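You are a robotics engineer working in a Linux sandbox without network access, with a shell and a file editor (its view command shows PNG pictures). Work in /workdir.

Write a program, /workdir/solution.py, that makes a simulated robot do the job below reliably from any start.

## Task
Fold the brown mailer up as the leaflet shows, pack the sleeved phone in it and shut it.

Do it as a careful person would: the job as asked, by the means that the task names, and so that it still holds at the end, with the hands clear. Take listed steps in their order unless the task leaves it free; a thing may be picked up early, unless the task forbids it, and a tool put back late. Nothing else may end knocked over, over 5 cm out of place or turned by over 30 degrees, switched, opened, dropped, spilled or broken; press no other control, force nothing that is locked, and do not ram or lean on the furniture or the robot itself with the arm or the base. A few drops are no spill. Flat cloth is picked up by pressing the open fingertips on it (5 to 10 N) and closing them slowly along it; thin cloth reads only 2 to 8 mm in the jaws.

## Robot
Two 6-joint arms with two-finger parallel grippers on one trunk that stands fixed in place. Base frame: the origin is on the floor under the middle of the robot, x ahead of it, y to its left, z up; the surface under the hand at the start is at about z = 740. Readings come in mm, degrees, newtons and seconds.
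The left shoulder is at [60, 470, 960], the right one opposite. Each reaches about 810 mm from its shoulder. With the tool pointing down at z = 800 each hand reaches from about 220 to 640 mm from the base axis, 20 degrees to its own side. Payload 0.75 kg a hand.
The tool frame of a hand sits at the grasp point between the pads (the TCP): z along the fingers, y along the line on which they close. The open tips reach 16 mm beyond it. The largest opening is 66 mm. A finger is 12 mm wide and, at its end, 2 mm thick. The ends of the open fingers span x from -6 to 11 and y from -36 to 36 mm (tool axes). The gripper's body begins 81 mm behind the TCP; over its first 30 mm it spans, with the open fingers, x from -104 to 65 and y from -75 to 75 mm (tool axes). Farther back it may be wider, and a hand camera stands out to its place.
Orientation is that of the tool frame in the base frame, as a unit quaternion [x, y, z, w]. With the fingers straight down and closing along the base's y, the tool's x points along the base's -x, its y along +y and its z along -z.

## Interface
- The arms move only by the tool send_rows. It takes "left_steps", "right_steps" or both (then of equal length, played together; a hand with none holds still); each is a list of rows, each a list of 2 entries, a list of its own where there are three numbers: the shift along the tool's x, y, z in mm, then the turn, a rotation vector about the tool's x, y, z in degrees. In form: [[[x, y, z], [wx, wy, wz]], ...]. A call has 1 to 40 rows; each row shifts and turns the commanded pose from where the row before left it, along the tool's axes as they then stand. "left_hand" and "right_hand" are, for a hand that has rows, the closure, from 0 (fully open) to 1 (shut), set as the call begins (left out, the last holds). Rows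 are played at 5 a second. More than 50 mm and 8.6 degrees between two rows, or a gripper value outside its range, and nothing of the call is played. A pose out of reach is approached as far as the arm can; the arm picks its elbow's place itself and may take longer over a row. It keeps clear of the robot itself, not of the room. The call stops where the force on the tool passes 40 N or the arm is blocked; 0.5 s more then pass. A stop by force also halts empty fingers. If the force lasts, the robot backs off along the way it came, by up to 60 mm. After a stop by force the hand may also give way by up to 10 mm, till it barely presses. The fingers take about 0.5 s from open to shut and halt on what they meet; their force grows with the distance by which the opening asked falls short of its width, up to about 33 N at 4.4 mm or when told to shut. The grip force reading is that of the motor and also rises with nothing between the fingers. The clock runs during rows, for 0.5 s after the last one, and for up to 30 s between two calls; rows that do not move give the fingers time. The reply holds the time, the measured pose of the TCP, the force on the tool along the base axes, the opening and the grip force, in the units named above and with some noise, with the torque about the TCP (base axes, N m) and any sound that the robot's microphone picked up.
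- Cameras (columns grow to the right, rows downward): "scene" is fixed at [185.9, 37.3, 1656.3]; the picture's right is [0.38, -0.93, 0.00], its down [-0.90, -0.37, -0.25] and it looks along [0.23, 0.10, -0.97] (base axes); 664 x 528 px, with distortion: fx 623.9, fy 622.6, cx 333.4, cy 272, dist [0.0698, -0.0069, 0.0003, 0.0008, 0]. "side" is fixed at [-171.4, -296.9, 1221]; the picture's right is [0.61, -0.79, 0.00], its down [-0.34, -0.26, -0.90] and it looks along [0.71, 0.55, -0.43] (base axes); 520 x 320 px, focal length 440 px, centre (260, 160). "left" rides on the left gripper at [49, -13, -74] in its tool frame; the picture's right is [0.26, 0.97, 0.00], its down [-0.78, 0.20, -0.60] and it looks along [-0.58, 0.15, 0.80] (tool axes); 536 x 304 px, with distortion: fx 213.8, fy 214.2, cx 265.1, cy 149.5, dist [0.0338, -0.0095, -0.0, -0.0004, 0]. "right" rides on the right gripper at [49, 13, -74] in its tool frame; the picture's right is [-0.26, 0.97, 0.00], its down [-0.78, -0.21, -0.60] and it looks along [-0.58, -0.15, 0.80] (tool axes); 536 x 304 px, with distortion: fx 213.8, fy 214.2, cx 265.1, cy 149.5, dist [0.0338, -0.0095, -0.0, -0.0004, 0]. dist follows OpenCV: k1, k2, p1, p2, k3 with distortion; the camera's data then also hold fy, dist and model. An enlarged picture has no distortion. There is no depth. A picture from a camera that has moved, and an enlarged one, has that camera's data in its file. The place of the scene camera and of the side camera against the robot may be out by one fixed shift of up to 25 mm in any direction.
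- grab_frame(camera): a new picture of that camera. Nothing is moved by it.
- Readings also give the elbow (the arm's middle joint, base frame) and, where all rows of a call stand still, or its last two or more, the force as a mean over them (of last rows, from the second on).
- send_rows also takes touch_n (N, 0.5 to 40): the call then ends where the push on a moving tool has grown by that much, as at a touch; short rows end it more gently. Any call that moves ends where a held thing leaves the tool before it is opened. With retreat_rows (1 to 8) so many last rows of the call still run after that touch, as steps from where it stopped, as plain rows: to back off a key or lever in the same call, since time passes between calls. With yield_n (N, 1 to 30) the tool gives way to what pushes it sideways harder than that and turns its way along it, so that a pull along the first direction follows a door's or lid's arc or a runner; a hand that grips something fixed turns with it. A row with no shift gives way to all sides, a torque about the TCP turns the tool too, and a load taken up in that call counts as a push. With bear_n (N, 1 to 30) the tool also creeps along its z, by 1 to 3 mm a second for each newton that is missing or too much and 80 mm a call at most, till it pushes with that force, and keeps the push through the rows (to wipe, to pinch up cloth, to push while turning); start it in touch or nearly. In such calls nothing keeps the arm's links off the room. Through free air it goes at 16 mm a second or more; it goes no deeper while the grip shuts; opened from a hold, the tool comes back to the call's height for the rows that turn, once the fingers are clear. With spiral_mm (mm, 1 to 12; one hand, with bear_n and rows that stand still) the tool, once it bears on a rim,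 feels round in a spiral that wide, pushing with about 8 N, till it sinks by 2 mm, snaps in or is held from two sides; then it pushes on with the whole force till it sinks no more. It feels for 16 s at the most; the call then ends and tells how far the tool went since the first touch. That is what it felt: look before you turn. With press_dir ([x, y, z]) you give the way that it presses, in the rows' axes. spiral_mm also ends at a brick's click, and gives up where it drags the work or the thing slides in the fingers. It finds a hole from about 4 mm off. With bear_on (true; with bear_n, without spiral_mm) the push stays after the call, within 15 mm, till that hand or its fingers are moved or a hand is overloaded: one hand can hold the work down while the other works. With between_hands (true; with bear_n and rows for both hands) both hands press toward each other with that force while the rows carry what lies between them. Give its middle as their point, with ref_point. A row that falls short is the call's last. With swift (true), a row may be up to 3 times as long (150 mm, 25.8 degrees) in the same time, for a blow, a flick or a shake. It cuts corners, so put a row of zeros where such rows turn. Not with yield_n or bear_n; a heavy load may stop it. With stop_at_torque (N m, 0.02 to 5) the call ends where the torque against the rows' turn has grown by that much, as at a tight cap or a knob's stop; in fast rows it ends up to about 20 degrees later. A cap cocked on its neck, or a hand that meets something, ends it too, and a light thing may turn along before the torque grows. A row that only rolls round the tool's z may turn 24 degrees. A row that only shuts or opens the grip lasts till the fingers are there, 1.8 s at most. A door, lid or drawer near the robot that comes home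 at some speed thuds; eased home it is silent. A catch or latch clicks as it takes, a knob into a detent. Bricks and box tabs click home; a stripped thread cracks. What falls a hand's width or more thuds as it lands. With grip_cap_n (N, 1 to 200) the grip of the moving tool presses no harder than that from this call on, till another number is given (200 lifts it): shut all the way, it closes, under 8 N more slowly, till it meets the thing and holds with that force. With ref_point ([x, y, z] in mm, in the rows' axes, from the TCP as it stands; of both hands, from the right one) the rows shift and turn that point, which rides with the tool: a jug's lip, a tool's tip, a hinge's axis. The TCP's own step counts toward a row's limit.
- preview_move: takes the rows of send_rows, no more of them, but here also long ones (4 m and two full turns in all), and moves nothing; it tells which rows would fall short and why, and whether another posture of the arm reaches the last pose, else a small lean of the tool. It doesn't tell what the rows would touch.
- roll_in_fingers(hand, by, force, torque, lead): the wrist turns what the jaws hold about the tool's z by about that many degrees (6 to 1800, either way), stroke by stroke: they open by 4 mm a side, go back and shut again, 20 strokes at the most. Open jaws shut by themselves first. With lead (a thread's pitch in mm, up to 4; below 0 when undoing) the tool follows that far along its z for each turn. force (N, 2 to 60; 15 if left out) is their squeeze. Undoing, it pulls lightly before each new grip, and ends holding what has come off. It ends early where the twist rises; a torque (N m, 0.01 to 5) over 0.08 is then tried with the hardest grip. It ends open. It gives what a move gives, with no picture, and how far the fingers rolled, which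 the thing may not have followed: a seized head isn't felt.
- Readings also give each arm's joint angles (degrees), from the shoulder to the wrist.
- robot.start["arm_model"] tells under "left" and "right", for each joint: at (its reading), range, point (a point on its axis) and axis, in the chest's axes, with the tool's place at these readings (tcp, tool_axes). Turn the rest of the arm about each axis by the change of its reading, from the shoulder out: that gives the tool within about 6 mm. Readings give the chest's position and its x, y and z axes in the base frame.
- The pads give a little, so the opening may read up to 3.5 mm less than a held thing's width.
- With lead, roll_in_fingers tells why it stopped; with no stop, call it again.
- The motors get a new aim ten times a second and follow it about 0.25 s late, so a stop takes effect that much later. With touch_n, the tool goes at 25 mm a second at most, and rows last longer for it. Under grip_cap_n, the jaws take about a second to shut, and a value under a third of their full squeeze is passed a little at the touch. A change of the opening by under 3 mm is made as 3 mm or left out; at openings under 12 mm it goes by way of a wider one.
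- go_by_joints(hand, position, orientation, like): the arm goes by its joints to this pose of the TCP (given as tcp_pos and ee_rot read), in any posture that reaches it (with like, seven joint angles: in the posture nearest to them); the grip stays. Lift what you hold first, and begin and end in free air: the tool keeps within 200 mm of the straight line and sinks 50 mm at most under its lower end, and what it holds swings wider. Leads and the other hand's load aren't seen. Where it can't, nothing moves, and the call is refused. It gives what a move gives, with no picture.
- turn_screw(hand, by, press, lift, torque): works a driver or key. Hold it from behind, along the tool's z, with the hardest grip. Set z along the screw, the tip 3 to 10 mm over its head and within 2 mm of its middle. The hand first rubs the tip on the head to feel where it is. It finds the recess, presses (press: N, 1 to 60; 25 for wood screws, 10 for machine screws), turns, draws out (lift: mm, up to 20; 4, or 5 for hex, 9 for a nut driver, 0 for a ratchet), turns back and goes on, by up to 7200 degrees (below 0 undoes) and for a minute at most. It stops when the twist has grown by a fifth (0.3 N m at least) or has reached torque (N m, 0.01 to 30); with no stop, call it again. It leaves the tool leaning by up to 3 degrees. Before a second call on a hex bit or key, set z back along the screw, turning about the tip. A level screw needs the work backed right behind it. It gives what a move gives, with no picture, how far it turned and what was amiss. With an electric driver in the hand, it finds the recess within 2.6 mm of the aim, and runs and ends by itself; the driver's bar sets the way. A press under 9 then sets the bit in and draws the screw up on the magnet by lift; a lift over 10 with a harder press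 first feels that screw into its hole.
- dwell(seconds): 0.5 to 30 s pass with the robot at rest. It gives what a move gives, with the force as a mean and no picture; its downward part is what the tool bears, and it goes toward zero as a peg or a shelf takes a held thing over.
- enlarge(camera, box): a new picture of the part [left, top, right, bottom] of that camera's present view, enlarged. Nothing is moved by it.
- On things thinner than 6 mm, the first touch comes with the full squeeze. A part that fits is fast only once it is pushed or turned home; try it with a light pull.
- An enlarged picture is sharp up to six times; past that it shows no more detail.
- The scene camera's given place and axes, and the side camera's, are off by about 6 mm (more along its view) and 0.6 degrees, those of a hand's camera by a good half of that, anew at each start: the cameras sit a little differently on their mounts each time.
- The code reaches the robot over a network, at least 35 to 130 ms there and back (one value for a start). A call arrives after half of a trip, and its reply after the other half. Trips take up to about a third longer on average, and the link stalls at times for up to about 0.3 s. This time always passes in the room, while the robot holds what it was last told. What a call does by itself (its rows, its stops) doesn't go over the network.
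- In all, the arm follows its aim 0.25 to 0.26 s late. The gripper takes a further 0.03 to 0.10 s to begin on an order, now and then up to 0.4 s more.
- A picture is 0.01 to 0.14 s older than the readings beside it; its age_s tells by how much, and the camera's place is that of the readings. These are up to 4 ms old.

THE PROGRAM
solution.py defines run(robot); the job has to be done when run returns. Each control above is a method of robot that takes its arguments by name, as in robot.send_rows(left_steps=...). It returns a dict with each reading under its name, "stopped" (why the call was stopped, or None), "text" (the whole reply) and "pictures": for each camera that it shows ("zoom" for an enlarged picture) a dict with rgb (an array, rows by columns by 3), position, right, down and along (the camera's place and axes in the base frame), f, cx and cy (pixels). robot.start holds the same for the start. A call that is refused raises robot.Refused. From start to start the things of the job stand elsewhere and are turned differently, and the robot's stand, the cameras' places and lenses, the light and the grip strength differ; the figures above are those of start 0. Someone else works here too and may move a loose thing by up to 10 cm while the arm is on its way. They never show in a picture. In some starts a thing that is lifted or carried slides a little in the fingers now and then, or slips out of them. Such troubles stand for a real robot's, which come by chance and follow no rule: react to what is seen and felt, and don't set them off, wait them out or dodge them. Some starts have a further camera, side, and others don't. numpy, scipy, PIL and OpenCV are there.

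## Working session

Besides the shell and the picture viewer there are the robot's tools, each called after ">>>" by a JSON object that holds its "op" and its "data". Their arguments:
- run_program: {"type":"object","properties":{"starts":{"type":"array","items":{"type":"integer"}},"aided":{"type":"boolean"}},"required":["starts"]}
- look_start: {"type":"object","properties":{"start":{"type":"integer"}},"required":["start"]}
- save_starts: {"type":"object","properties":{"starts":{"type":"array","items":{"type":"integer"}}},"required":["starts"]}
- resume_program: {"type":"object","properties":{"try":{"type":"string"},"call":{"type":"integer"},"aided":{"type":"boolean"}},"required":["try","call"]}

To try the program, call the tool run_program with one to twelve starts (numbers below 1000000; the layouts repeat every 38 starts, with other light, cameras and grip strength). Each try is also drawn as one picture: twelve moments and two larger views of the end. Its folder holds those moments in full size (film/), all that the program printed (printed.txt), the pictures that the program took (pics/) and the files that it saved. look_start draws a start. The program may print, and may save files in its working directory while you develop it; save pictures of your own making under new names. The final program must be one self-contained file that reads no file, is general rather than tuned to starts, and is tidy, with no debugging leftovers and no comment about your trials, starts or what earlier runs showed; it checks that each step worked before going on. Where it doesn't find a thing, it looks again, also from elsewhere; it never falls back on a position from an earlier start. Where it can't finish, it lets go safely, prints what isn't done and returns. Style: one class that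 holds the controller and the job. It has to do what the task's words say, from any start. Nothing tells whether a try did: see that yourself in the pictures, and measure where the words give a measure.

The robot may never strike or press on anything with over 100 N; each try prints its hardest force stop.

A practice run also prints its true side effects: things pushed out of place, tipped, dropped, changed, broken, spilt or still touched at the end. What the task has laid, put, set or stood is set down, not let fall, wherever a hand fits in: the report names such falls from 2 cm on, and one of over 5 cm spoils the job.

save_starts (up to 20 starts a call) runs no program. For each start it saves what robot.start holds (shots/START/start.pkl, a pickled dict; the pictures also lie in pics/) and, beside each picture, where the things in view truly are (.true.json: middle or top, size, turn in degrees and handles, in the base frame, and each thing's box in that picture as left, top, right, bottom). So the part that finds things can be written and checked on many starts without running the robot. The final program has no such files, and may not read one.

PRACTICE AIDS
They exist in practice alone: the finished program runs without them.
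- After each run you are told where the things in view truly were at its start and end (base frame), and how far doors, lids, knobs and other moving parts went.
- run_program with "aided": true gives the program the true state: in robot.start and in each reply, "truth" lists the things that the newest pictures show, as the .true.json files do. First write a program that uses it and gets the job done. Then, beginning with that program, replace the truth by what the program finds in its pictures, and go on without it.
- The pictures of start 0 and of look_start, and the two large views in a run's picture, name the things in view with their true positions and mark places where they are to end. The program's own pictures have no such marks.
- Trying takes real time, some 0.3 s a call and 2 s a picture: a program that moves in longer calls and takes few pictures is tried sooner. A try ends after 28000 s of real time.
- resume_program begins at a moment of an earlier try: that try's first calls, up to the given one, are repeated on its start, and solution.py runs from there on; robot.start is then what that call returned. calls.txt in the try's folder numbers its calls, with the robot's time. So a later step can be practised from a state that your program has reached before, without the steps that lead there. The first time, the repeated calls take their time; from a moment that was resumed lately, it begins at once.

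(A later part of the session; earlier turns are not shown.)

```bash
cd /workdir; cat solution.py; wc -l src/*.py dev/*.py; ls runs | tail -20
```

```text
import sys; sys.path.insert(0,'/workdir/dev')
from dj import *
def run(robot):
    j=Dev(robot); j.load('051','right')
    for h in HANDS: j.jump(h,j.rest_pose(h))
    j.bend_tuck('right',100); j.tlook(); j.dump('tuck')
    j.shut('right'); j.tlook(); j.dump('shut')
   257 src/a_base.py
   159 src/c_motion.py
   221 src/e_ops.py
   140 src/f_lid.py
     4 src/z_tail.py
    82 dev/arm.py
    43 dev/cal.py
    45 dev/chk.py
   128 dev/core.py
    53 dev/dj.py
    68 dev/dry.py
    21 dev/exp14.py
    14 dev/exp15_survey.py
    26 dev/exp19.py
    22 dev/exp23.py
    20 dev/exp25.py
    17 dev/geom.py
   777 dev/job.py
    86 dev/lib.py
    38 dev/model.py
    23 dev/opt.py
    15 dev/plot.py
    42 dev/pnp.py
     8 dev/t1.py
     6 dev/t2.py
    27 dev/t_c.py
     7 dev/t_fk.py
    19 dev/t_fr.py
     8 dev/t_fr2.py
    21 dev/t_fr3.py
    14 dev/t_g.py
    13 dev/t_h.py
    23 dev/t_id.py
    10 dev/t_lay.py
    18 dev/t_out.py
     8 dev/t_v.py
  2483 total
033_start25
034_start25
035_start25
036_start25
037_start25
038_start25
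039_start25
040_start25
041_start25
042_start25
043_start25
044_start25
045_start25
046_start25
047_start25
048_start25
049_start25
050_start25
051_start25
052_start25
```

```bash
cd /workdir; cat src/a_base.py
```

```text
"""Fold the brown mailer, pack the sleeved phone in it and shut it.

Lengths are in mm, angles in degrees and forces in N. The mailer's frame has its
origin under the middle of the base panel, x along its length and y toward the lid.
"""
import math
import re

import cv2
import numpy as np
from scipy.ndimage import gaussian_filter, map_coordinates
from scipy.optimize import least_squares
from scipy.spatial.transform import Rotation

inv = np.linalg.inv
norm = np.linalg.norm


# ---------------------------------------------------------------- geometry

def sin(a):
    return np.sin(np.radians(a))


def cos(a):
    return np.cos(np.radians(a))


def wrap(a):
    return (a + 180) % 360 - 180


def rot(x=0., y=0., z=0.):
    """Rotation matrix of a rotation vector."""
    angle = math.sqrt(x * x + y * y + z * z)
    if angle < 1e-9:
        return np.eye(3)
    k = np.array([[0, -z, y], [z, 0, -x], [-y, x, 0]]) / angle
    return np.eye(3) + sin(angle) * k + (1 - cos(angle)) * k @ k


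def rotvec(matrix):
    return np.degrees(Rotation.from_matrix(matrix).as_rotvec())


def pose(position=(0, 0, 0), turn=np.eye(3)):
    result = np.eye(4)
    result[:3, :3], result[:3, 3] = turn, position
    return result


def apply(frame, points):
    return np.asarray(points, float) @ frame[:3, :3].T + frame[:3, 3]


def on_table(x, y, yaw):
    return pose((x, y, TABLE), rot(z=yaw))


def yaw_of(frame):
    return math.degrees(math.atan2(frame[1, 0], frame[0, 0]))


def steps(first, last, size):
    """Evenly spaced values after `first` up to `last`, at most `size` apart."""
    return np.linspace(first, last, max(1, math.ceil(abs(last - first) / size)) + 1)[1:]


def between(start, end, mm=8, degrees=3):
    """Poses on the table that lead evenly from one to another, both included."""
    shift, turn = end[:2, 3] - start[:2, 3], wrap(yaw_of(end) - yaw_of(start))
    count = math.ceil(max(1, norm(shift) / mm, abs(turn) / degrees))
    return [on_table(*(start[:2, 3] + shift * t), yaw_of(start) + turn * t) for t in np.linspace(0, 1, count + 1)]


# ---------------------------------------------------------------- the arms

TABLE = 740.
HANDS = ('left', 'right')
SIDE = {'left': 1, 'right': -1}
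OTHER = {'left': 'right', 'right': 'left'}
OPEN = 66.
TIP = np.array([3.5, 0, 16])
JOINT_RANGE = np.array([[-175, 175], [-104, 71], [2, 178], [-175, 175], [11, 126], [-175, 175]])
JOINT_STIFFNESS = np.radians([150, 265, 240, 70, 82, 50])   # N m per degree
CAMERA_MOUNT = {'left': pose((48.7, -12.85, -73.7), rot(-31.14, -23.96, 72.43)),
                'right': pose((48.7, 12.85, -73.7), rot(-25.67, -33.37, 100.79))}


class Trouble(Exception):
    """A move was stopped or cannot be made."""


def links(hand, q):
    """Frames of the six joints and of the tool."""
    s = SIDE[hand]
    frames = [pose((60, 470 * s, 960), rot(z=-s * q[0]))]
    for shift, turn in (((0, 0, 0), rot(y=q[1])), ((59.55, 0, 300), rot(y=q[2] - 90)),
                        ((200, 0, 0), rot(x=-s * q[3])), ((100, 0, 0), rot(y=q[4])),
                        ((100, 0, 0), rot(x=-s * q[5])), ((99.7, 0, 0), rot(y=90))):
        frames.append(frames[-1] @ pose(shift, turn))
    return frames


def tool_pose(hand, q):
    return links(hand, q)[-1]


def joints_for(hand, target):
    """Joint angles for a tool pose, with the wrist bent downward."""
    s = SIDE[hand]
    upper, slant = math.hypot(59.55, 300), math.degrees(math.atan2(59.55, 300))
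    wrist = target[:3, 3] - 199.7 * target[:3, 2] - (60, 470 * s, 960)
    out, far = math.hypot(*wrist[:2]), norm(wrist)
    spread = (upper ** 2 + far ** 2 - 300 ** 2) / (2 * upper * far)
    if spread > 1:
        raise Trouble(f'the {hand} hand cannot reach so far')
    up = math.atan2(wrist[2], out) + math.acos(spread)
    q1 = -s * math.degrees(math.atan2(wrist[1], wrist[0]))
    q2 = 90 - math.degrees(up) - slant
    q3 = 90 - q2 - math.degrees(math.atan2(wrist[2] - upper * math.sin(up), out - upper * math.cos(up)))
    r = (rot(z=-s * q1) @ rot(y=q2 + q3 - 90)).T @ target[:3, :3] @ rot(y=-90)
    return np.array([q1, q2, q3, -s * math.degrees(math.atan2(r[1, 0], -r[2, 0])),
                     math.degrees(math.acos(np.clip(r[0, 0], -1, 1))),
                     -s * math.degrees(math.atan2(r[0, 1], r[0, 2]))])


def leeway(q):
    """Distance of the nearest joint from the end of its range."""
    return min((q - JOINT_RANGE[:, 0]).min(), (JOINT_RANGE[:, 1] - q).min())


def overdrive(hand, q, heading, force, point):
    """How far to command each joint beyond q to beat sag and friction and to push with a force."""
    frames, s = links(hand, q), SIDE[hand]
    elbow, wrist = (math.hypot(*(frames[i][:2, 3] - frames[0][:2, 3])) / 1000 for i in (2, 4))
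    sag = np.array([0, .21 + .25 * elbow + 2.3 * wrist, .21 + .37 * (wrist - elbow), 0, .02, 0])
    friction = np.array([.15, .61 + 1.84 * elbow + .2 * wrist, .41, .14, .17, .17])
    contact = apply(frames[-1], point)
    torque = [sign * np.cross(frame[:3, axis], contact - frame[:3, 3]) @ force / 1000
              for frame, axis, sign in zip(frames, (2, 1, 1, 0, 1, 0), (-s, 1, 1, -s, 1, -s))]
    return heading * friction - sag + torque / JOINT_STIFFNESS


def aim(azimuth, dip, roll=0.):
    """Tool axes with the fingers along an azimuth, dipped below level; at roll 0 the jaws are level."""
    return rot(z=azimuth) @ rot(y=dip - 90) @ np.diag([-1., 1, -1]) @ rot(z=roll)


def upright(hand, position, heading, lean):
    """Tool axes with the fingers down, leant so that they point away from the shoulder."""
    away = np.asarray(position[:2]) - (60, 470 * SIDE[hand])
    away = away * lean / norm(away)
    return rot(away[1], -away[0]) @ aim(heading, 90)


def leaning(x, y, heading):
    """Tool axes with the fingers down and the wrist leant toward x and y by so many degrees."""
    return rot(-y, x) @ aim(heading, 90)


def room(hand, poses):
    """The least leeway of the joints over some tool poses."""
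    try:
        return min(leeway(joints_for(hand, target)) for target in poses)
    except Trouble:
        return -99


def place(position, axes, point=TIP):
    """Tool pose that brings a point of the tool to a position."""
    return pose(np.asarray(position, float) - axes @ point, axes)


def fingertip(finger, opening, back=0.):
    """Point on the pad of a finger (+1 or -1 along the tool's y), `back` mm from its end."""
    return np.array([3.5, finger * opening / 2, 16 - back])


def touching(frame, spot, axes):
    """Tool pose that has the shut fingers touch a panel's outer face at a spot."""
    corners = np.array([(x, y * half, z) for xs, half, z in (((-2.5, 9.5), 2, 16), ((-10, 12.5), 11, -6))
                        for x in xs for y in (-1, 1)])
    depth = ((corners - TIP) @ axes.T @ frame[:3, 2]).max()
    return place(apply(frame, spot) - depth * frame[:3, 2], axes)


def line(start, end, mm, degrees):
    """Tool poses that take the fingertips straight from one pose to another."""
    turn = rotvec(end[:3, :3] @ start[:3, :3].T)
    first, last = apply(start, TIP), apply(end, TIP)
    count = max(1, math.ceil(norm(last - first) / mm), math.ceil(norm(turn) / degrees))
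    return [place(first + (last - first) * t, rot(*turn * t) @ start[:3, :3]) for t in steps(0, count, 1) / count]


# ---------------------------------------------------------------- the mailer

CARD = 2.8
MID = CARD / 2


def mirrored(half):
    return half + [(-x, y) for x, y in half[::-1] if x]


def die_cut():
    """For each panel: its parent, a point on its crease, the crease's axis and its flat outline."""
    ear = [(90, 56.4), (135.5, 56.6), (139.2, 60.6), (139.2, 81), (114.3, 95.2), (90, 96.8)]
    inner = [(145.1, 51.2), (187.3, 48.3), (187.3, 38.5), (190.1, 36.7), (190.1, 19.5), (187.3, 17.7)]
    wing = [(82, 101.3), (87.7, 102.4), (93.7, 106), (99.6, 112.3), (105.6, 121), (111.5, 132.3),
            (117.5, 145.8), (117.5, 184.5), (82, 196.8)]
    across = lambda half: half + [(x, -y) for x, y in half[::-1]]
    panels = {
        'base': (None, None, None, mirrored([(93.2, -54), (93.2, 54)])),
        'front': ('base', (0, -54), (-1, 0),
                  mirrored([(0, -88.3), (5.4, -89.7), (9.4, -93.6), (10.8, -99), (90, -99), (90, -54)])),
        'back': ('base', (0, 54), (1, 0), mirrored([(90, 54), (90, 99)])),
        'lid': ('back', (0, 99), (1, 0), mirrored([(82, 99), (82, 203.5)])),
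        'tuck': ('lid', (0, 203.5), (1, 0),
                 mirrored([(77.2, 203.5), (77.2, 220.5), (75.5, 229), (70.8, 236), (63.6, 240.8), (55.2, 242.5)]))}
    for hand in HANDS:
        s = -SIDE[hand]
        for name, parent, crease, outline in (
                ('outer', 'base', 93.2, across([(93.2, 54), (98.5, 55.3), (138.2, 55.3)])),
                ('top', f'{hand} outer', 138.2, across([(138.2, 51.2), (145.1, 51.2)])),
                ('inner', f'{hand} top', 145.1, across(inner)),
                ('front ear', 'front', 90, [(x, -y) for x, y in ear]),
                ('back ear', 'back', 90, ear),
                ('wing', 'lid', 82, wing)):
            panels[f'{hand} {name}'] = (parent, (s * crease, 0), (0, -s), [(s * x, y) for x, y in outline])
    return panels


PANELS = die_cut()


def panel_frames(box, angles):
    """Frames that carry each panel from the flat blank to its place."""
    frames = {'base': box}
    for name, (parent, crease, axis, _) in PANELS.items():
        if parent:
            turn = rot(axis[0] * angles.get(name, 0), axis[1] * angles.get(name, 0))
            pivot = np.array([*crease, MID])
            frames[name] = frames[parent] @ pose(pivot - turn @ pivot, turn)
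    return frames


def span(lengths, angles):
    """End of a chain of panels, as inward distance from its first crease and height."""
    slopes = np.cumsum(angles)
    return np.array([-np.dot(lengths, cos(slopes)), MID + np.dot(lengths, sin(slopes))])


def side_span(total):
    """End of a side flap when its three creases are bent by so much in all."""
    top, inner = (np.interp(total, (12, 30, 118, 200, 270), share) for share in ((0, 5, 8, 55, 90), (12, 17, 20, 55, 90)))
    return span((45, 6.9, 42.2), (max(0, total - top - inner), top, min(inner, total)))
```

```bash
cd /workdir; cat src/c_motion.py
```

```text
class MailerJob:
    """The controller of both arms and the job that they do."""

    def __init__(self, robot):
        self.robot = robot
        self.reply = robot.start
        self.zero = {h: np.zeros(6) for h in HANDS}       # true joint angles minus their readings
        self.mount = dict(CAMERA_MOUNT)
        self.command, self.goal, self.heading, self.force = {}, {}, {}, {}
        self.contact = {h: TIP for h in HANDS}            # the point of each tool that pushes
        self.opening = {h: OPEN for h in HANDS}
        self.gate = {h: None for h in HANDS}              # where a hand at work came in
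        for hand in HANDS:
            self.adopt(hand)
        self.box = None
        self.angle = dict.fromkeys(PANELS, 0.)

    # ------------------------------------------------------------ moving the arms

    def read_pose(self, hand):
        return pose(self.reply[hand + '_tcp_pos'], Rotation.from_quat(self.reply[hand + '_ee_rot']).as_matrix())

    def joints(self, hand):
        return joints_for(hand, self.read_pose(hand)) + self.zero[hand]

    def where(self, hand):
        """The true pose of a tool."""
        return tool_pose(hand, self.joints(hand))

    def wanted(self, hand):
        return tool_pose(hand, self.goal[hand])

    def adopt(self, hand):
        """Take the measured pose as the commanded one."""
        self.command[hand], self.goal[hand] = self.read_pose(hand), self.joints(hand)
        self.heading[hand], self.force[hand] = np.zeros(6), np.zeros(3)

    def solve(self, hand, target):
        q = joints_for(hand, target)
        if leeway(q) < 0:
            raise Trouble(f'a joint of the {hand} arm would pass its range')
        return q

    def commands(self, hand, path, forces=None):
        """The poses to command for a path of joint angles, pushing with the given forces (base axes)."""
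        poses = []
        for q, force in zip(path, forces or [self.force[hand]] * len(path)):
            if abs(q - self.goal[hand]).max() > 60:
                raise Trouble(f'the {hand} wrist would flip')
            self.heading[hand] = np.clip(self.heading[hand] + (q - self.goal[hand]) / .04, -1, 1)
            self.goal[hand], self.force[hand] = q, np.asarray(force, float)
            extra = overdrive(hand, q, self.heading[hand], self.force[hand], self.contact[hand])
            poses.append(tool_pose(hand, q - self.zero[hand] + extra))
        return poses

    def send(self, commands, loaded=False, **options):
        """Play equally long lists of commanded poses for one hand or both. Card that slides
        out of the jaws ends a call; unless the hand is loaded, the move then goes on."""
        todo = [dict(zip(commands, poses)) for poses in zip(*commands.values())]
        while todo:
            rows, origin = {hand: [] for hand in todo[0]}, []
            for index, poses in enumerate(todo):
                changes = [inv(self.command[hand]) @ poses[hand] for hand in poses]
                parts = max(math.ceil(max(norm(c[:3, 3]) / 49, norm(rotvec(c[:3, :3])) / 8.5, 1)) for c in changes)
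                if len(origin) + parts > 40:
                    break
                origin += [index] * parts
                for (hand, target), change in zip(poses.items(), changes):
                    shift, turn = change[:3, 3] / parts, rotvec(change[:3, :3]) / parts
                    rows[hand] += [[(rot(*turn * i).T @ shift).tolist(), turn.tolist()] for i in range(parts)]
                    self.command[hand] = target
            self.reply = self.robot.send_rows(**{hand + '_steps': rows[hand] for hand in rows}, **options)
            cause = self.reply['stopped'] or next((key for key in self.reply if 'out of reach' in key), None)
            if not cause:
                todo = todo[origin[-1] + 1:]
            elif 'left the tool' in cause and not loaded:
                row = re.search(r'row (\d+)', cause)
                done = origin[min(int(row[1]), len(origin)) - 1] if row else origin[-1]
                todo = [{**self.command, **poses} for poses in todo[done:]]
                self.command = {hand: self.read_pose(hand) for hand in HANDS}
            else:
                for hand in HANDS:
                    self.adopt(hand)
                raise Trouble(cause)

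    def play(self, hand, path, forces=None, grip=None, **options):
        """Go through joint angles, one a row."""
        if grip is not None:
            options[hand + '_hand'] = 1 - grip / OPEN
            self.opening[hand] = grip
        self.send({hand: self.commands(hand, path, forces)}, **options)

    def follow(self, hand, poses, forces=None, **options):
        """Go through tool poses and let the arm settle at the last."""
        path = [self.solve(hand, target) for target in poses]
        self.play(hand, path + path[-1:], forces and list(forces) + list(forces)[-1:], **options)

    def glide(self, hand, target, mm=25, degrees=7, **options):
        self.follow(hand, line(self.wanted(hand), target, mm, degrees), **options)

    def shift(self, hand, vector, mm=25, **options):
        self.glide(hand, pose(vector) @ self.wanted(hand), mm, **options)

    def stay(self, hand, rows=4, force=None, **options):
        """Keep the pose while the force changes or the fingers move."""
        before = self.force[hand]
        after = before if force is None else np.array(force, float)
        self.play(hand, [self.goal[hand]] * rows, [before + (after - before) * min(1, (i + 1) / 3) for i in range(rows)], **options)

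    def swing(self, hand, target, **options):
        """Go to a pose by the joints, through free air."""
        start, end = self.goal[hand], self.solve(hand, target)
        count = max(1, math.ceil((abs(end - start) / (6, 6, 6, 10, 8, 12)).max()))
        path = [start + (end - start) * t for t in steps(0, count, 1) / count] + [end]
        self.play(hand, path, [np.zeros(3)] * len(path), **options)

    def jump(self, hand, target):
        """Go to a pose by the robot's own joint move, which also sets the command anew."""
        q = self.solve(hand, target)
        command = tool_pose(hand, q - self.zero[hand])
        self.reply = self.robot.go_by_joints(
            hand=hand, position=command[:3, 3].tolist(),
            orientation=Rotation.from_matrix(command[:3, :3]).as_quat().tolist(),
            like=np.insert(q - self.zero[hand], 2, 0).tolist())
        self.adopt(hand)
        self.command[hand], self.goal[hand] = command, q

    def wait(self, seconds):
        self.reply = self.robot.dwell(seconds=seconds)

    def rest_pose(self, hand):
        return pose((270, 350 * SIDE[hand], 960), aim(-40 * SIDE[hand], 80))

    def enter(self, hand, target, opening, out=120, up=80):
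        """Come to a pose near the work from above and from the hand's own side."""
        self.gate[hand] = gate = pose((0, out * SIDE[hand], up)) @ target
        self.swing(hand, gate, grip=opening)
        self.glide(hand, target)

    def leave(self, hand, up=0):
        """Lift off the work, go out the way the hand came in, and rest."""
        if up:
            self.stay(hand, 3, force=(0, 0, 0))
            self.shift(hand, (0, 0, up), 12)
        if self.gate[hand] is not None:
            self.glide(hand, self.gate[hand])
            self.gate[hand] = None
        self.contact[hand] = TIP
        self.swing(hand, self.rest_pose(hand))
        self.jump(hand, self.rest_pose(hand))

    def press(self, hand, target, force):
        """Set the fingertips down where a pose has them touch, and bear on that surface."""
        self.glide(hand, pose((0, 0, 6)) @ target, 10)
        self.glide(hand, pose((0, 0, -2)) @ target, 2)
        self.goal[hand] = self.joints(hand)
        self.stay(hand, force=(0, 0, -force))
```

```bash
cd /workdir; cat src/e_ops.py src/f_lid.py src/z_tail.py
```

```text
    # ------------------------------------------------------------ handling the mailer

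    def at(self, position, axes, point=TIP):
        """Tool pose from a position and axes in the mailer's frame."""
        return self.box @ place(position, axes, point)

    def along(self, vector):
        return self.box[:3, :3] @ np.asarray(vector, float)

    def hold(self, hand, x, y, axes, opening=OPEN, force=14, up=50, z=CARD):
        """Hold the card down with both fingertips."""
        corners = [np.array([u, v * (opening / 2 + 2), 16]) for u in (-2.5, 9.5) for v in (-1, 1)]
        low = min((axes @ corner)[2] for corner in corners)
        self.contact[hand] = np.mean([corner for corner in corners if (axes @ corner)[2] < low + .1], axis=0)
        target = self.at((x, y, z), axes, self.contact[hand])
        self.enter(hand, pose((0, 0, up)) @ target, opening)
        self.press(hand, target, force)

    def drag(self, spots, route, force=7):
        """Press on the flat blank at a spot for each hand, and slide it through the poses of a route."""
        def tool(hand, box, lean=None):
            spot = apply(box, (*spots[hand], CARD))
            return place(spot, upright(hand, spot, 0, leans[hand] if lean is None else lean))

        leans = {hand: max(range(0, 36, 5), key=lambda lean: min(20, room(hand, [tool(hand, box, lean) for box in route])))
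                 for hand in spots}
        for hand in spots:
            self.contact[hand] = TIP
            self.enter(hand, pose((0, 0, 30)) @ tool(hand, route[0]), 12, out=50, up=60)
            self.press(hand, tool(hand, route[0]), force)
        commands = {}
        for hand in spots:
            height = pose((0, 0, self.wanted(hand)[2, 3] - tool(hand, route[0])[2, 3]))
            poses = [height @ tool(hand, box) for box in route]
            moves = np.diff([p[:3, 3] for p in poses], axis=0)
            forces = [force * (.6 * move / max(1, norm(move)) - (0, 0, 1)) for move in moves]
            path = [self.solve(hand, p) for p in poses[1:]]
            commands[hand] = self.commands(hand, path + path[-1:] * 3, forces + forces[-1:] * 2 + [(0, 0, -force)])
        self.send(commands)
        self.dbg('dragged', 'left'); self.dbg('dragged', 'right')
        for hand in spots:
            self.gate[hand] = pose((0, 50 * SIDE[hand], 90)) @ self.wanted(hand)
            self.leave(hand, up=25)

    def flap_tool(self, crease, inward, roll):
        """For a flap on a crease: a function from (inward distance, height, dip, finger point) to a tool
        pose with the jaws across the crease, and the sign of the outer finger."""
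        axis = np.array([cos(inward), sin(inward), 0])
        outer = -np.sign(aim(inward, 90, roll)[:, 1] @ axis)
        return (lambda a, z, dip, point: self.at(np.array([*crease, z]) + a * axis, aim(inward, dip, roll), point)), outer

    def pry(self, hand, crease, inward, roll, reach, angle, press=22, squeeze=15, slant=.3):
        """Pinch a flat flap between its edge and a fingertip on the card, and tip it up off the table."""
        tool, outer = self.flap_tool(crease, inward, roll)
        opening = reach + 18
        self.contact[hand] = inner = fingertip(-outer, opening)
        level = -math.degrees(CARD / opening) - slant
        start = tool(opening - reach - 5, CARD, 90 + level, inner)
        self.enter(hand, pose((0, 0, 30)) @ start, opening, out=60)
        self.press(hand, start, press)
        self.dbg('pressed', hand)
        self.stay(hand, 7, grip=reach - 6, grip_cap_n=squeeze)
        self.dbg('pinched', hand)
        width = self.reply[hand + '_opening']
        pivot = apply(self.wanted(hand), fingertip(-outer, width))
        tilt = lambda a: place(pivot, tool(0, 0, 90 + a, TIP)[:3, :3], fingertip(-outer, width))
        most = angle * reach / width + level
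        for part in np.array_split(steps(level, most, 1.5), 2):
            self.follow(hand, [tilt(a) for a in part])
            self.dbg('lifted', hand)
        self.wait(10)
        self.dbg('held', hand)
        self.follow(hand, [tilt(a) for a in steps(most, most / 2, 2)])
        self.goal[hand] = self.joints(hand)
        self.stay(hand, 3, force=(0, 0, -2))
        self.stay(hand, 3, force=(0, 0, 3), grip=min(OPEN, width + 8), grip_cap_n=200)
        self.force[hand] = np.zeros(3)
        self.shift(hand, -40 * self.wanted(hand)[:3, 2], 10)
        self.leave(hand)

    def bend(self, hand, poses, forces, calls, **options):
        """Follow poses against a load, in several calls, and make up for the arm's give after each."""
        extra = np.zeros(3)
        for part in np.array_split(np.arange(len(poses)), calls):
            self.follow(hand, [pose(extra) @ poses[i] for i in part], [forces[i] for i in part], **options)
            point = self.contact[hand]
            extra = np.clip(extra + .7 * (apply(poses[part[-1]], point) - apply(self.where(hand), point)), -10, 10)
            self.dbg('bend', hand)
        return extra

    def raise_flap(self, hand, crease, inward, axes, edge, first, last, force, opening=30, overlap=7):
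        """Get a finger behind the edge of a flap and carry the flap round its crease."""
        way = np.array([cos(inward), sin(inward), 0])
        outer = -np.sign(axes[:, 1] @ (way + (0, 0, 1)))
        dip = math.degrees(math.atan2(-outer * axes[:, 1] @ way, -outer * axes[2, 1]))
        self.contact[hand] = point = fingertip(outer, opening)

        def at(angle):
            tip = overlap if first > 30 else min(overlap, 7 + angle - first)
            slope = max(angle, dip)
            a, z = edge(angle) - MID * np.array([sin(angle), cos(angle)]) + tip * np.array([cos(slope), -sin(slope)])
            return self.at(np.array([*crease, max(z, 5)]) + a * way, axes, point)

        start, axis = at(first), self.along(way)
        size = max(3, 250 / norm(edge(0)))
        self.enter(hand, pose(-40 * axis + (0, 0, 15 + overlap)) @ start, opening, out=30)
        self.glide(hand, pose(-40 * axis + (0, 0, 7)) @ start, 8)
        way_in = line(self.wanted(hand), start, 4, 1)
        self.bend(hand, way_in, [np.zeros(3)] * len(way_in), 3, touch_n=20)
        self.dbg('under', hand)
        angles = steps(first, last, size)
        forces = [force * min(1, (a - first) / 12) * (sin(a) * axis + (0, 0, cos(a))) for a in angles]
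        extra = self.bend(hand, [at(a) for a in angles], forces, 4)
        self.follow(hand, [pose(extra) @ at(last)])
        self.wait(12)
        self.dbg('held', hand)
        angles = steps(last, max(first, .5 * last), size)
        self.follow(hand, [at(a) for a in angles], [np.zeros(3)] * len(angles))
        self.shift(hand, -15 * axis + (0, 0, 10))
        self.dbg('off', hand)
        self.shift(hand, (0, 0, 15 + overlap))
        self.gate[hand] = pose((0, 60 * SIDE[hand], 60)) @ self.wanted(hand)
        self.leave(hand)

    def carry(self, hand, spot, azimuth, route, squeeze=15, opening=30):
        """Take a thing by a wall, at a spot in its frame, and slide it through the poses of a route."""
        def tool(thing, heading, lean):
            position = apply(thing, spot)
            return place(position, upright(hand, position, yaw_of(thing) + heading, lean))

        heading, lean = max(((azimuth + turn, lean) for lean in (0, 6, 12) for turn in (0, 180)),
                            key=lambda way: min(12, room(hand, [tool(thing, *way) for thing in route])))
        self.enter(hand, pose((0, 0, 50)) @ tool(route[0], heading, lean), opening, out=60, up=50)
        self.glide(hand, tool(route[0], heading, lean), 10)
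        self.stay(hand, 7, grip=0, grip_cap_n=squeeze)
        self.dbg('gripped', hand)
        self.follow(hand, [tool(thing, heading, lean) for thing in route])
        self.stay(hand, 4, grip=opening - 6, grip_cap_n=200)
        self.shift(hand, (0, 0, 50), 12)
        self.gate[hand] = pose((0, 80 * SIDE[hand], 50)) @ self.wanted(hand)
        self.leave(hand)

    def ear_pose(self, hand, end, angle):
        """Where the shut fingers push an ear that stands at an angle."""
        s, name = -SIDE[hand], f'{hand} {end} ear'
        frame = panel_frames(self.box, {**self.angle, name: angle})[name]
        if end == 'front':
            spot, lean = (s * 126, -70, 0), (s * 10, 0)
        else:
            spot, lean = (s * 128, 70, 0), (s * 44, np.interp(angle, (100, 150), (0, -10)))
        axes = self.box[:3, :3] @ leaning(*lean, -90)
        corners = np.array([(x, y * half, z) for xs, half, z in (((-2.5, 9.5), 2, 16), ((-10, 12.5), 11, -6))
                            for x in xs for y in (-1, 1)])
        depth = ((corners - TIP) @ axes.T @ frame[:3, 2]).max()
        return place(apply(frame, spot) - depth * frame[:3, 2], axes), frame[:3, 2]

    def fold_ear(self, hand, end, last):
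        """Push an ear round its crease, past where it is to stand, and let it spring back."""
        name = f'{hand} {end} ear'
        first = self.angle[name]
        start, _ = self.ear_pose(hand, end, first - 14)
        self.contact[hand] = TIP
        self.enter(hand, pose(-25 * start[:3, 2] + (0, 0, 30)) @ start, 0, out=60, up=40)
        self.glide(hand, start, 10)
        angles = steps(first - 14, last, 6)
        poses, normals = zip(*(self.ear_pose(hand, end, a) for a in angles))
        extra = self.bend(hand, poses, [2 * (a > first) * normal for a, normal in zip(angles, normals)], 3)
        self.follow(hand, [pose(extra) @ poses[-1]])
        self.wait(10)
        self.dbg('held', hand)
        angles = steps(last, .45 * last, 6)
        self.follow(hand, [self.ear_pose(hand, end, a)[0] for a in angles], [np.zeros(3)] * len(angles))
        self.shift(hand, -25 * self.wanted(hand)[:3, 2] + (0, 0, 30))
        self.dbg('off', hand)
        self.leave(hand)

    def roll_over(self, hand):
        """Roll the top of a side flap over the ears, pinch the double wall and push its tabs home."""
        s = -SIDE[hand]
        inward = self.along((-s, 0, 0))
        inner = np.sign(leaning(0, 0, -90)[0, 1] * -s)
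        loose = [self.angle[f'{hand} {name}'] for name in ('outer', 'top', 'inner')]
        first = sum(loose)

        def touch(total):
            shape = [np.interp(total, (first, 200, 270), (a, b, 90)) for a, b in zip(loose, (90, 63, 47))]
            a, z = span((45, 6.9, np.interp(total, (215, 245), (26, 38))), shape) - MID * np.array([sin(total), cos(total)])
            return np.array([s * (93.2 - a), -8, z])

        def at(total, lean, opening):
            return self.at(touch(total), leaning(s * lean, 0, -90), fingertip(inner, opening))

        start = at(first, 22, 48)
        self.contact[hand] = fingertip(inner, 48)
        self.enter(hand, pose(-22 * inward + (0, 0, 30)) @ start, 48, out=30, up=40)
        self.glide(hand, pose(-22 * inward) @ start, 8)
        self.glide(hand, start, 6)
        angles = steps(first, 200, 6)
        push = lambda a: 4.5 * min(1, (a - first) / 70) * (sin(a) * inward + (0, 0, cos(a)))
        self.bend(hand, [at(a, 22, 48) for a in angles], [push(a) for a in angles], 3)
        for total, lean, down in ((200, 20, 4), (215, 16, 5), (230, 10, 7), (245, 3, 7)):
            opening = (94.6 - abs(touch(total)[0])) / cos(lean)
            self.force[hand] = np.array([0., 0, -down])
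            self.glide(hand, at(total, lean, opening), 3, 2, grip=opening + 2)
            self.dbg(f'roll {total}', hand)
        self.contact[hand] = TIP
        self.force[hand] = np.array([0., 0, -4])
        self.glide(hand, self.at((s * 89.8, -8, 9), leaning(0, 0, -90)), 3, 2, grip=0)
        self.stay(hand, 4)
        self.dbg('pinched', hand)
        self.goal[hand] = self.joints(hand)
        self.stay(hand, 4, force=(0, 0, 0), grip=26)
        self.shift(hand, (0, 0, 55), 12)
        top = self.at((s * 87.5, -2, 49.5), leaning(s * 14, 0, -90))
        self.glide(hand, pose((0, 0, 15)) @ top, grip=0)
        self.press(hand, top, 14)
        self.stay(hand, 6, force=(0, 0, -26))
        self.dbg('pressed', hand)
        self.gate[hand] = pose((0, 80 * SIDE[hand], 60)) @ top
        self.leave(hand, up=20)

    # ------------------------------------------------------------ packing and shutting

    def frame(self, name, **angles):
        """The frame of a panel, with some creases at other angles than they now have."""
        return panel_frames(self.box, {**self.angle, **angles})[name]

    def pack(self, hand, phone):
        """Take the phone by its long sides and lay it in the mailer."""
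        s = -SIDE[hand]
        grips = [place(apply(phone, (0, 0, -2)), aim(yaw_of(phone) + turn, 90)) for turn in (90, -90)]
        grip = max(grips, key=lambda target: room(hand, [target]))
        self.contact[hand] = TIP
        self.enter(hand, pose((0, 0, 40)) @ grip, OPEN, out=0, up=60)
        way_down = line(self.wanted(hand), grip, 5, 1)
        self.bend(hand, way_down, [np.zeros(3)] * len(way_down), 3, touch_n=20)
        self.stay(hand, 7, grip=0, grip_cap_n=20)
        self.dbg('gripped', hand)
        self.force[hand] = np.array([0, 0, 2.])
        self.shift(hand, (0, 0, 58), 8, loaded=True)
        self.dbg('lifted', hand)
        at = lambda x, y, z: self.at((x, y, z), leaning(0, -13, 90 + s * 90))
        for stop in (at(s * 200, -22, 78), at(0, -19, 78), at(0, -17, 56)):
            self.glide(hand, stop, 16, 5, loaded=True)
        way_down = line(self.wanted(hand), at(0, 2, 20), 4, 1)
        self.bend(hand, way_down, [self.force[hand]] * len(way_down), 3, loaded=True)
        self.dbg('down', hand)
        self.stay(hand, 3, force=(0, 0, -3), loaded=True)
        self.dbg('set', hand)
        self.stay(hand, 4, force=(0, 0, 0), grip=OPEN, grip_cap_n=200)
        self.dbg('open', hand)
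        self.glide(hand, at(0, 0, 36), 5)
        self.glide(hand, at(0, -22, 66), 8)
        self.glide(hand, at(s * 200, -30, 100))
        self.gate[hand] = None
        self.leave(hand)

    def clamp_lid(self, hand):
        """Hold the upright lid by its top."""
        s, lid = -SIDE[hand], self.frame('lid')
        axes = lid[:3, :3] @ rot(-90) @ leaning(s * 35, 0, 90 + s * 90)
        target = place(apply(lid, (s * 38, 200, MID)), axes)
        self.contact[hand] = TIP
        self.enter(hand, pose(-60 * axes[:, 2]) @ target, 40, out=60, up=30)
        self.glide(hand, target, 10)
        self.stay(hand, 5, grip=0)

    def unclamp(self, hand):
        self.stay(hand, 4, force=(0, 0, 0), grip=40)
        self.shift(hand, -60 * self.wanted(hand)[:3, 2], 15)
        self.leave(hand)

    def fold_wing(self, hand, last):
        s, name = -SIDE[hand], f'{hand} wing'
        def at(angle):
            frame = self.frame(name, **{name: angle})
            axes = self.box[:3, :3] @ leaning(s * 52, np.interp(angle, (0, 90, 160), (12, 0, -12)), -90)
            return touching(frame, (s * 109, 168, 0), axes), frame[:3, 2]
        self.push_round(hand, at, self.angle[name], last, 4)

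    def push_round(self, hand, at, first, last, force):
        """Push a flap round its crease with the shut fingers, hold it there and let it spring back."""
        start, _ = at(first - 20)
        self.contact[hand] = TIP
        self.enter(hand, pose(-30 * start[:3, 2]) @ start, 0, out=60, up=40)
        self.glide(hand, start, 10)
        angles = steps(first - 20, last, 6)
        poses, normals = zip(*map(at, angles))
        extra = self.bend(hand, poses, [force * np.clip((a - first) / 60, 0, 1) * n for a, n in zip(angles, normals)], 4)
        self.follow(hand, [pose(extra) @ poses[-1]])
        self.wait(10)
        self.dbg('held', hand)
        angles = steps(last, .45 * last, 6)
        self.follow(hand, [at(a)[0] for a in angles], [np.zeros(3)] * len(angles))
        self.shift(hand, -30 * self.wanted(hand)[:3, 2])
        self.dbg('off', hand)
        self.leave(hand)

    def bend_tuck(self, hand, last):
        """Press the edge of the tuck flap forward and down while the lid stands upright."""
        s, first, lid = -SIDE[hand], self.angle['tuck'], self.angle['lid']
        axes = self.box[:3, :3] @ aim(90 + s * 90, 20, s * 90)
        under = -np.sign(axes[2, 1])
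        self.contact[hand] = point = np.array([0, under * 19.6, -24])

        def at(angle):
            frame = self.frame('tuck', lid=np.interp(angle, (first, 20, 50, 100), (lid, 13, 10, 0)), tuck=angle)
            return place(apply(frame, (s * 54, 242.5, MID)) + (0, 0, MID), axes, point)

        self.enter(hand, pose((0, 0, 25)) @ at(first), 0, out=60, up=30)
        self.glide(hand, pose((0, 0, 3)) @ at(first), 6)
        angles = np.r_[steps(first, 20, 2), steps(20, last, 4)]
        extra = self.bend(hand, [at(a) for a in angles], [np.array([0, 0, -4.])] * len(angles), 5)
        self.follow(hand, [pose(extra) @ at(last)])
        self.wait(10)
        self.dbg('held', hand)
        angles = steps(last, .5 * last, 6)
        self.follow(hand, [at(a) for a in angles], [np.zeros(3)] * len(angles))
        self.shift(hand, (0, 0, 25))
        self.dbg('off', hand)
        self.leave(hand)

    def shut(self, hand):
        """Straddle the corner of the lid: one finger pushes the tuck flap in, the other the lid down."""
        s, other = -SIDE[hand], OTHER[hand]
        lid, tuck, opening = self.angle['lid'], self.angle['tuck'], 40
        heading = 90 + s * 90
        front = -np.sign(aim(heading, 90)[1, 1])
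        axes = lambda lid: self.box[:3, :3] @ leaning(s * 6, -np.interp(lid, (64, 76, 90), (14, 23, 25)), heading)

        def lead(*stages):
            poses, forces = [], []
            for start, end in zip(np.array(stages), np.array(stages[1:])):
                for t in steps(0, 1, 1 / (abs(end - start) / (3, 5)).max()):
                    a, b = start + (end - start) * t
                    frame = self.frame('tuck', lid=a, tuck=b)
                    poses.append(place(apply(frame, (0, 227.5, -.5)), axes(a), fingertip(front, opening)))
                    forces.append(max(0, b - tuck) * .08 * frame[:3, 2] - (0, 0, 2 * (a > 60)))
            return poses, forces

        poses, forces = lead((lid, tuck - 25), (lid, tuck), (lid + 15, tuck + 15), (54, tuck + 15))
        self.contact[hand] = fingertip(front, opening)
        self.enter(hand, pose((0, 0, 25)) @ poses[0], opening, out=60, up=30)
        self.glide(hand, poses[0], 8)
        self.bend(hand, poses, forces, 3)
        spot = apply(inv(self.box) @ self.frame('lid', lid=56), (-s * 30, 105, 0))
        self.hold(other, *spot[:2], leaning(-s * 40, 0, 90 - s * 90), 0, z=spot[2])
        self.dbg('backed', other)
        self.bend(hand, *lead((54, tuck + 15), (59, 90), (63, 107), (72, 105), (76, 100)), 6)
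        self.contact[hand] = fingertip(-front, opening)
        on_lid = lambda a, y: place(apply(self.frame('lid', lid=a), (0, y, 0)), axes(a), self.contact[hand])
        poses = [on_lid(76, y) for y in (171, 175, 179, 183)] + [on_lid(a, 183) for a in steps(76, 92, 2)]
        self.bend(hand, poses, [np.array([0, 0, -3.])] * len(poses), 3)
        self.goal[hand] = self.joints(hand)
        self.stay(hand, force=(0, 0, -10))
        self.dbg('pressed', hand)
        self.leave(other, up=20)
        self.wait(10)
        self.dbg('shut', hand)
        self.leave(hand, up=40)


def run(robot):
    MailerJob(robot).run()
```

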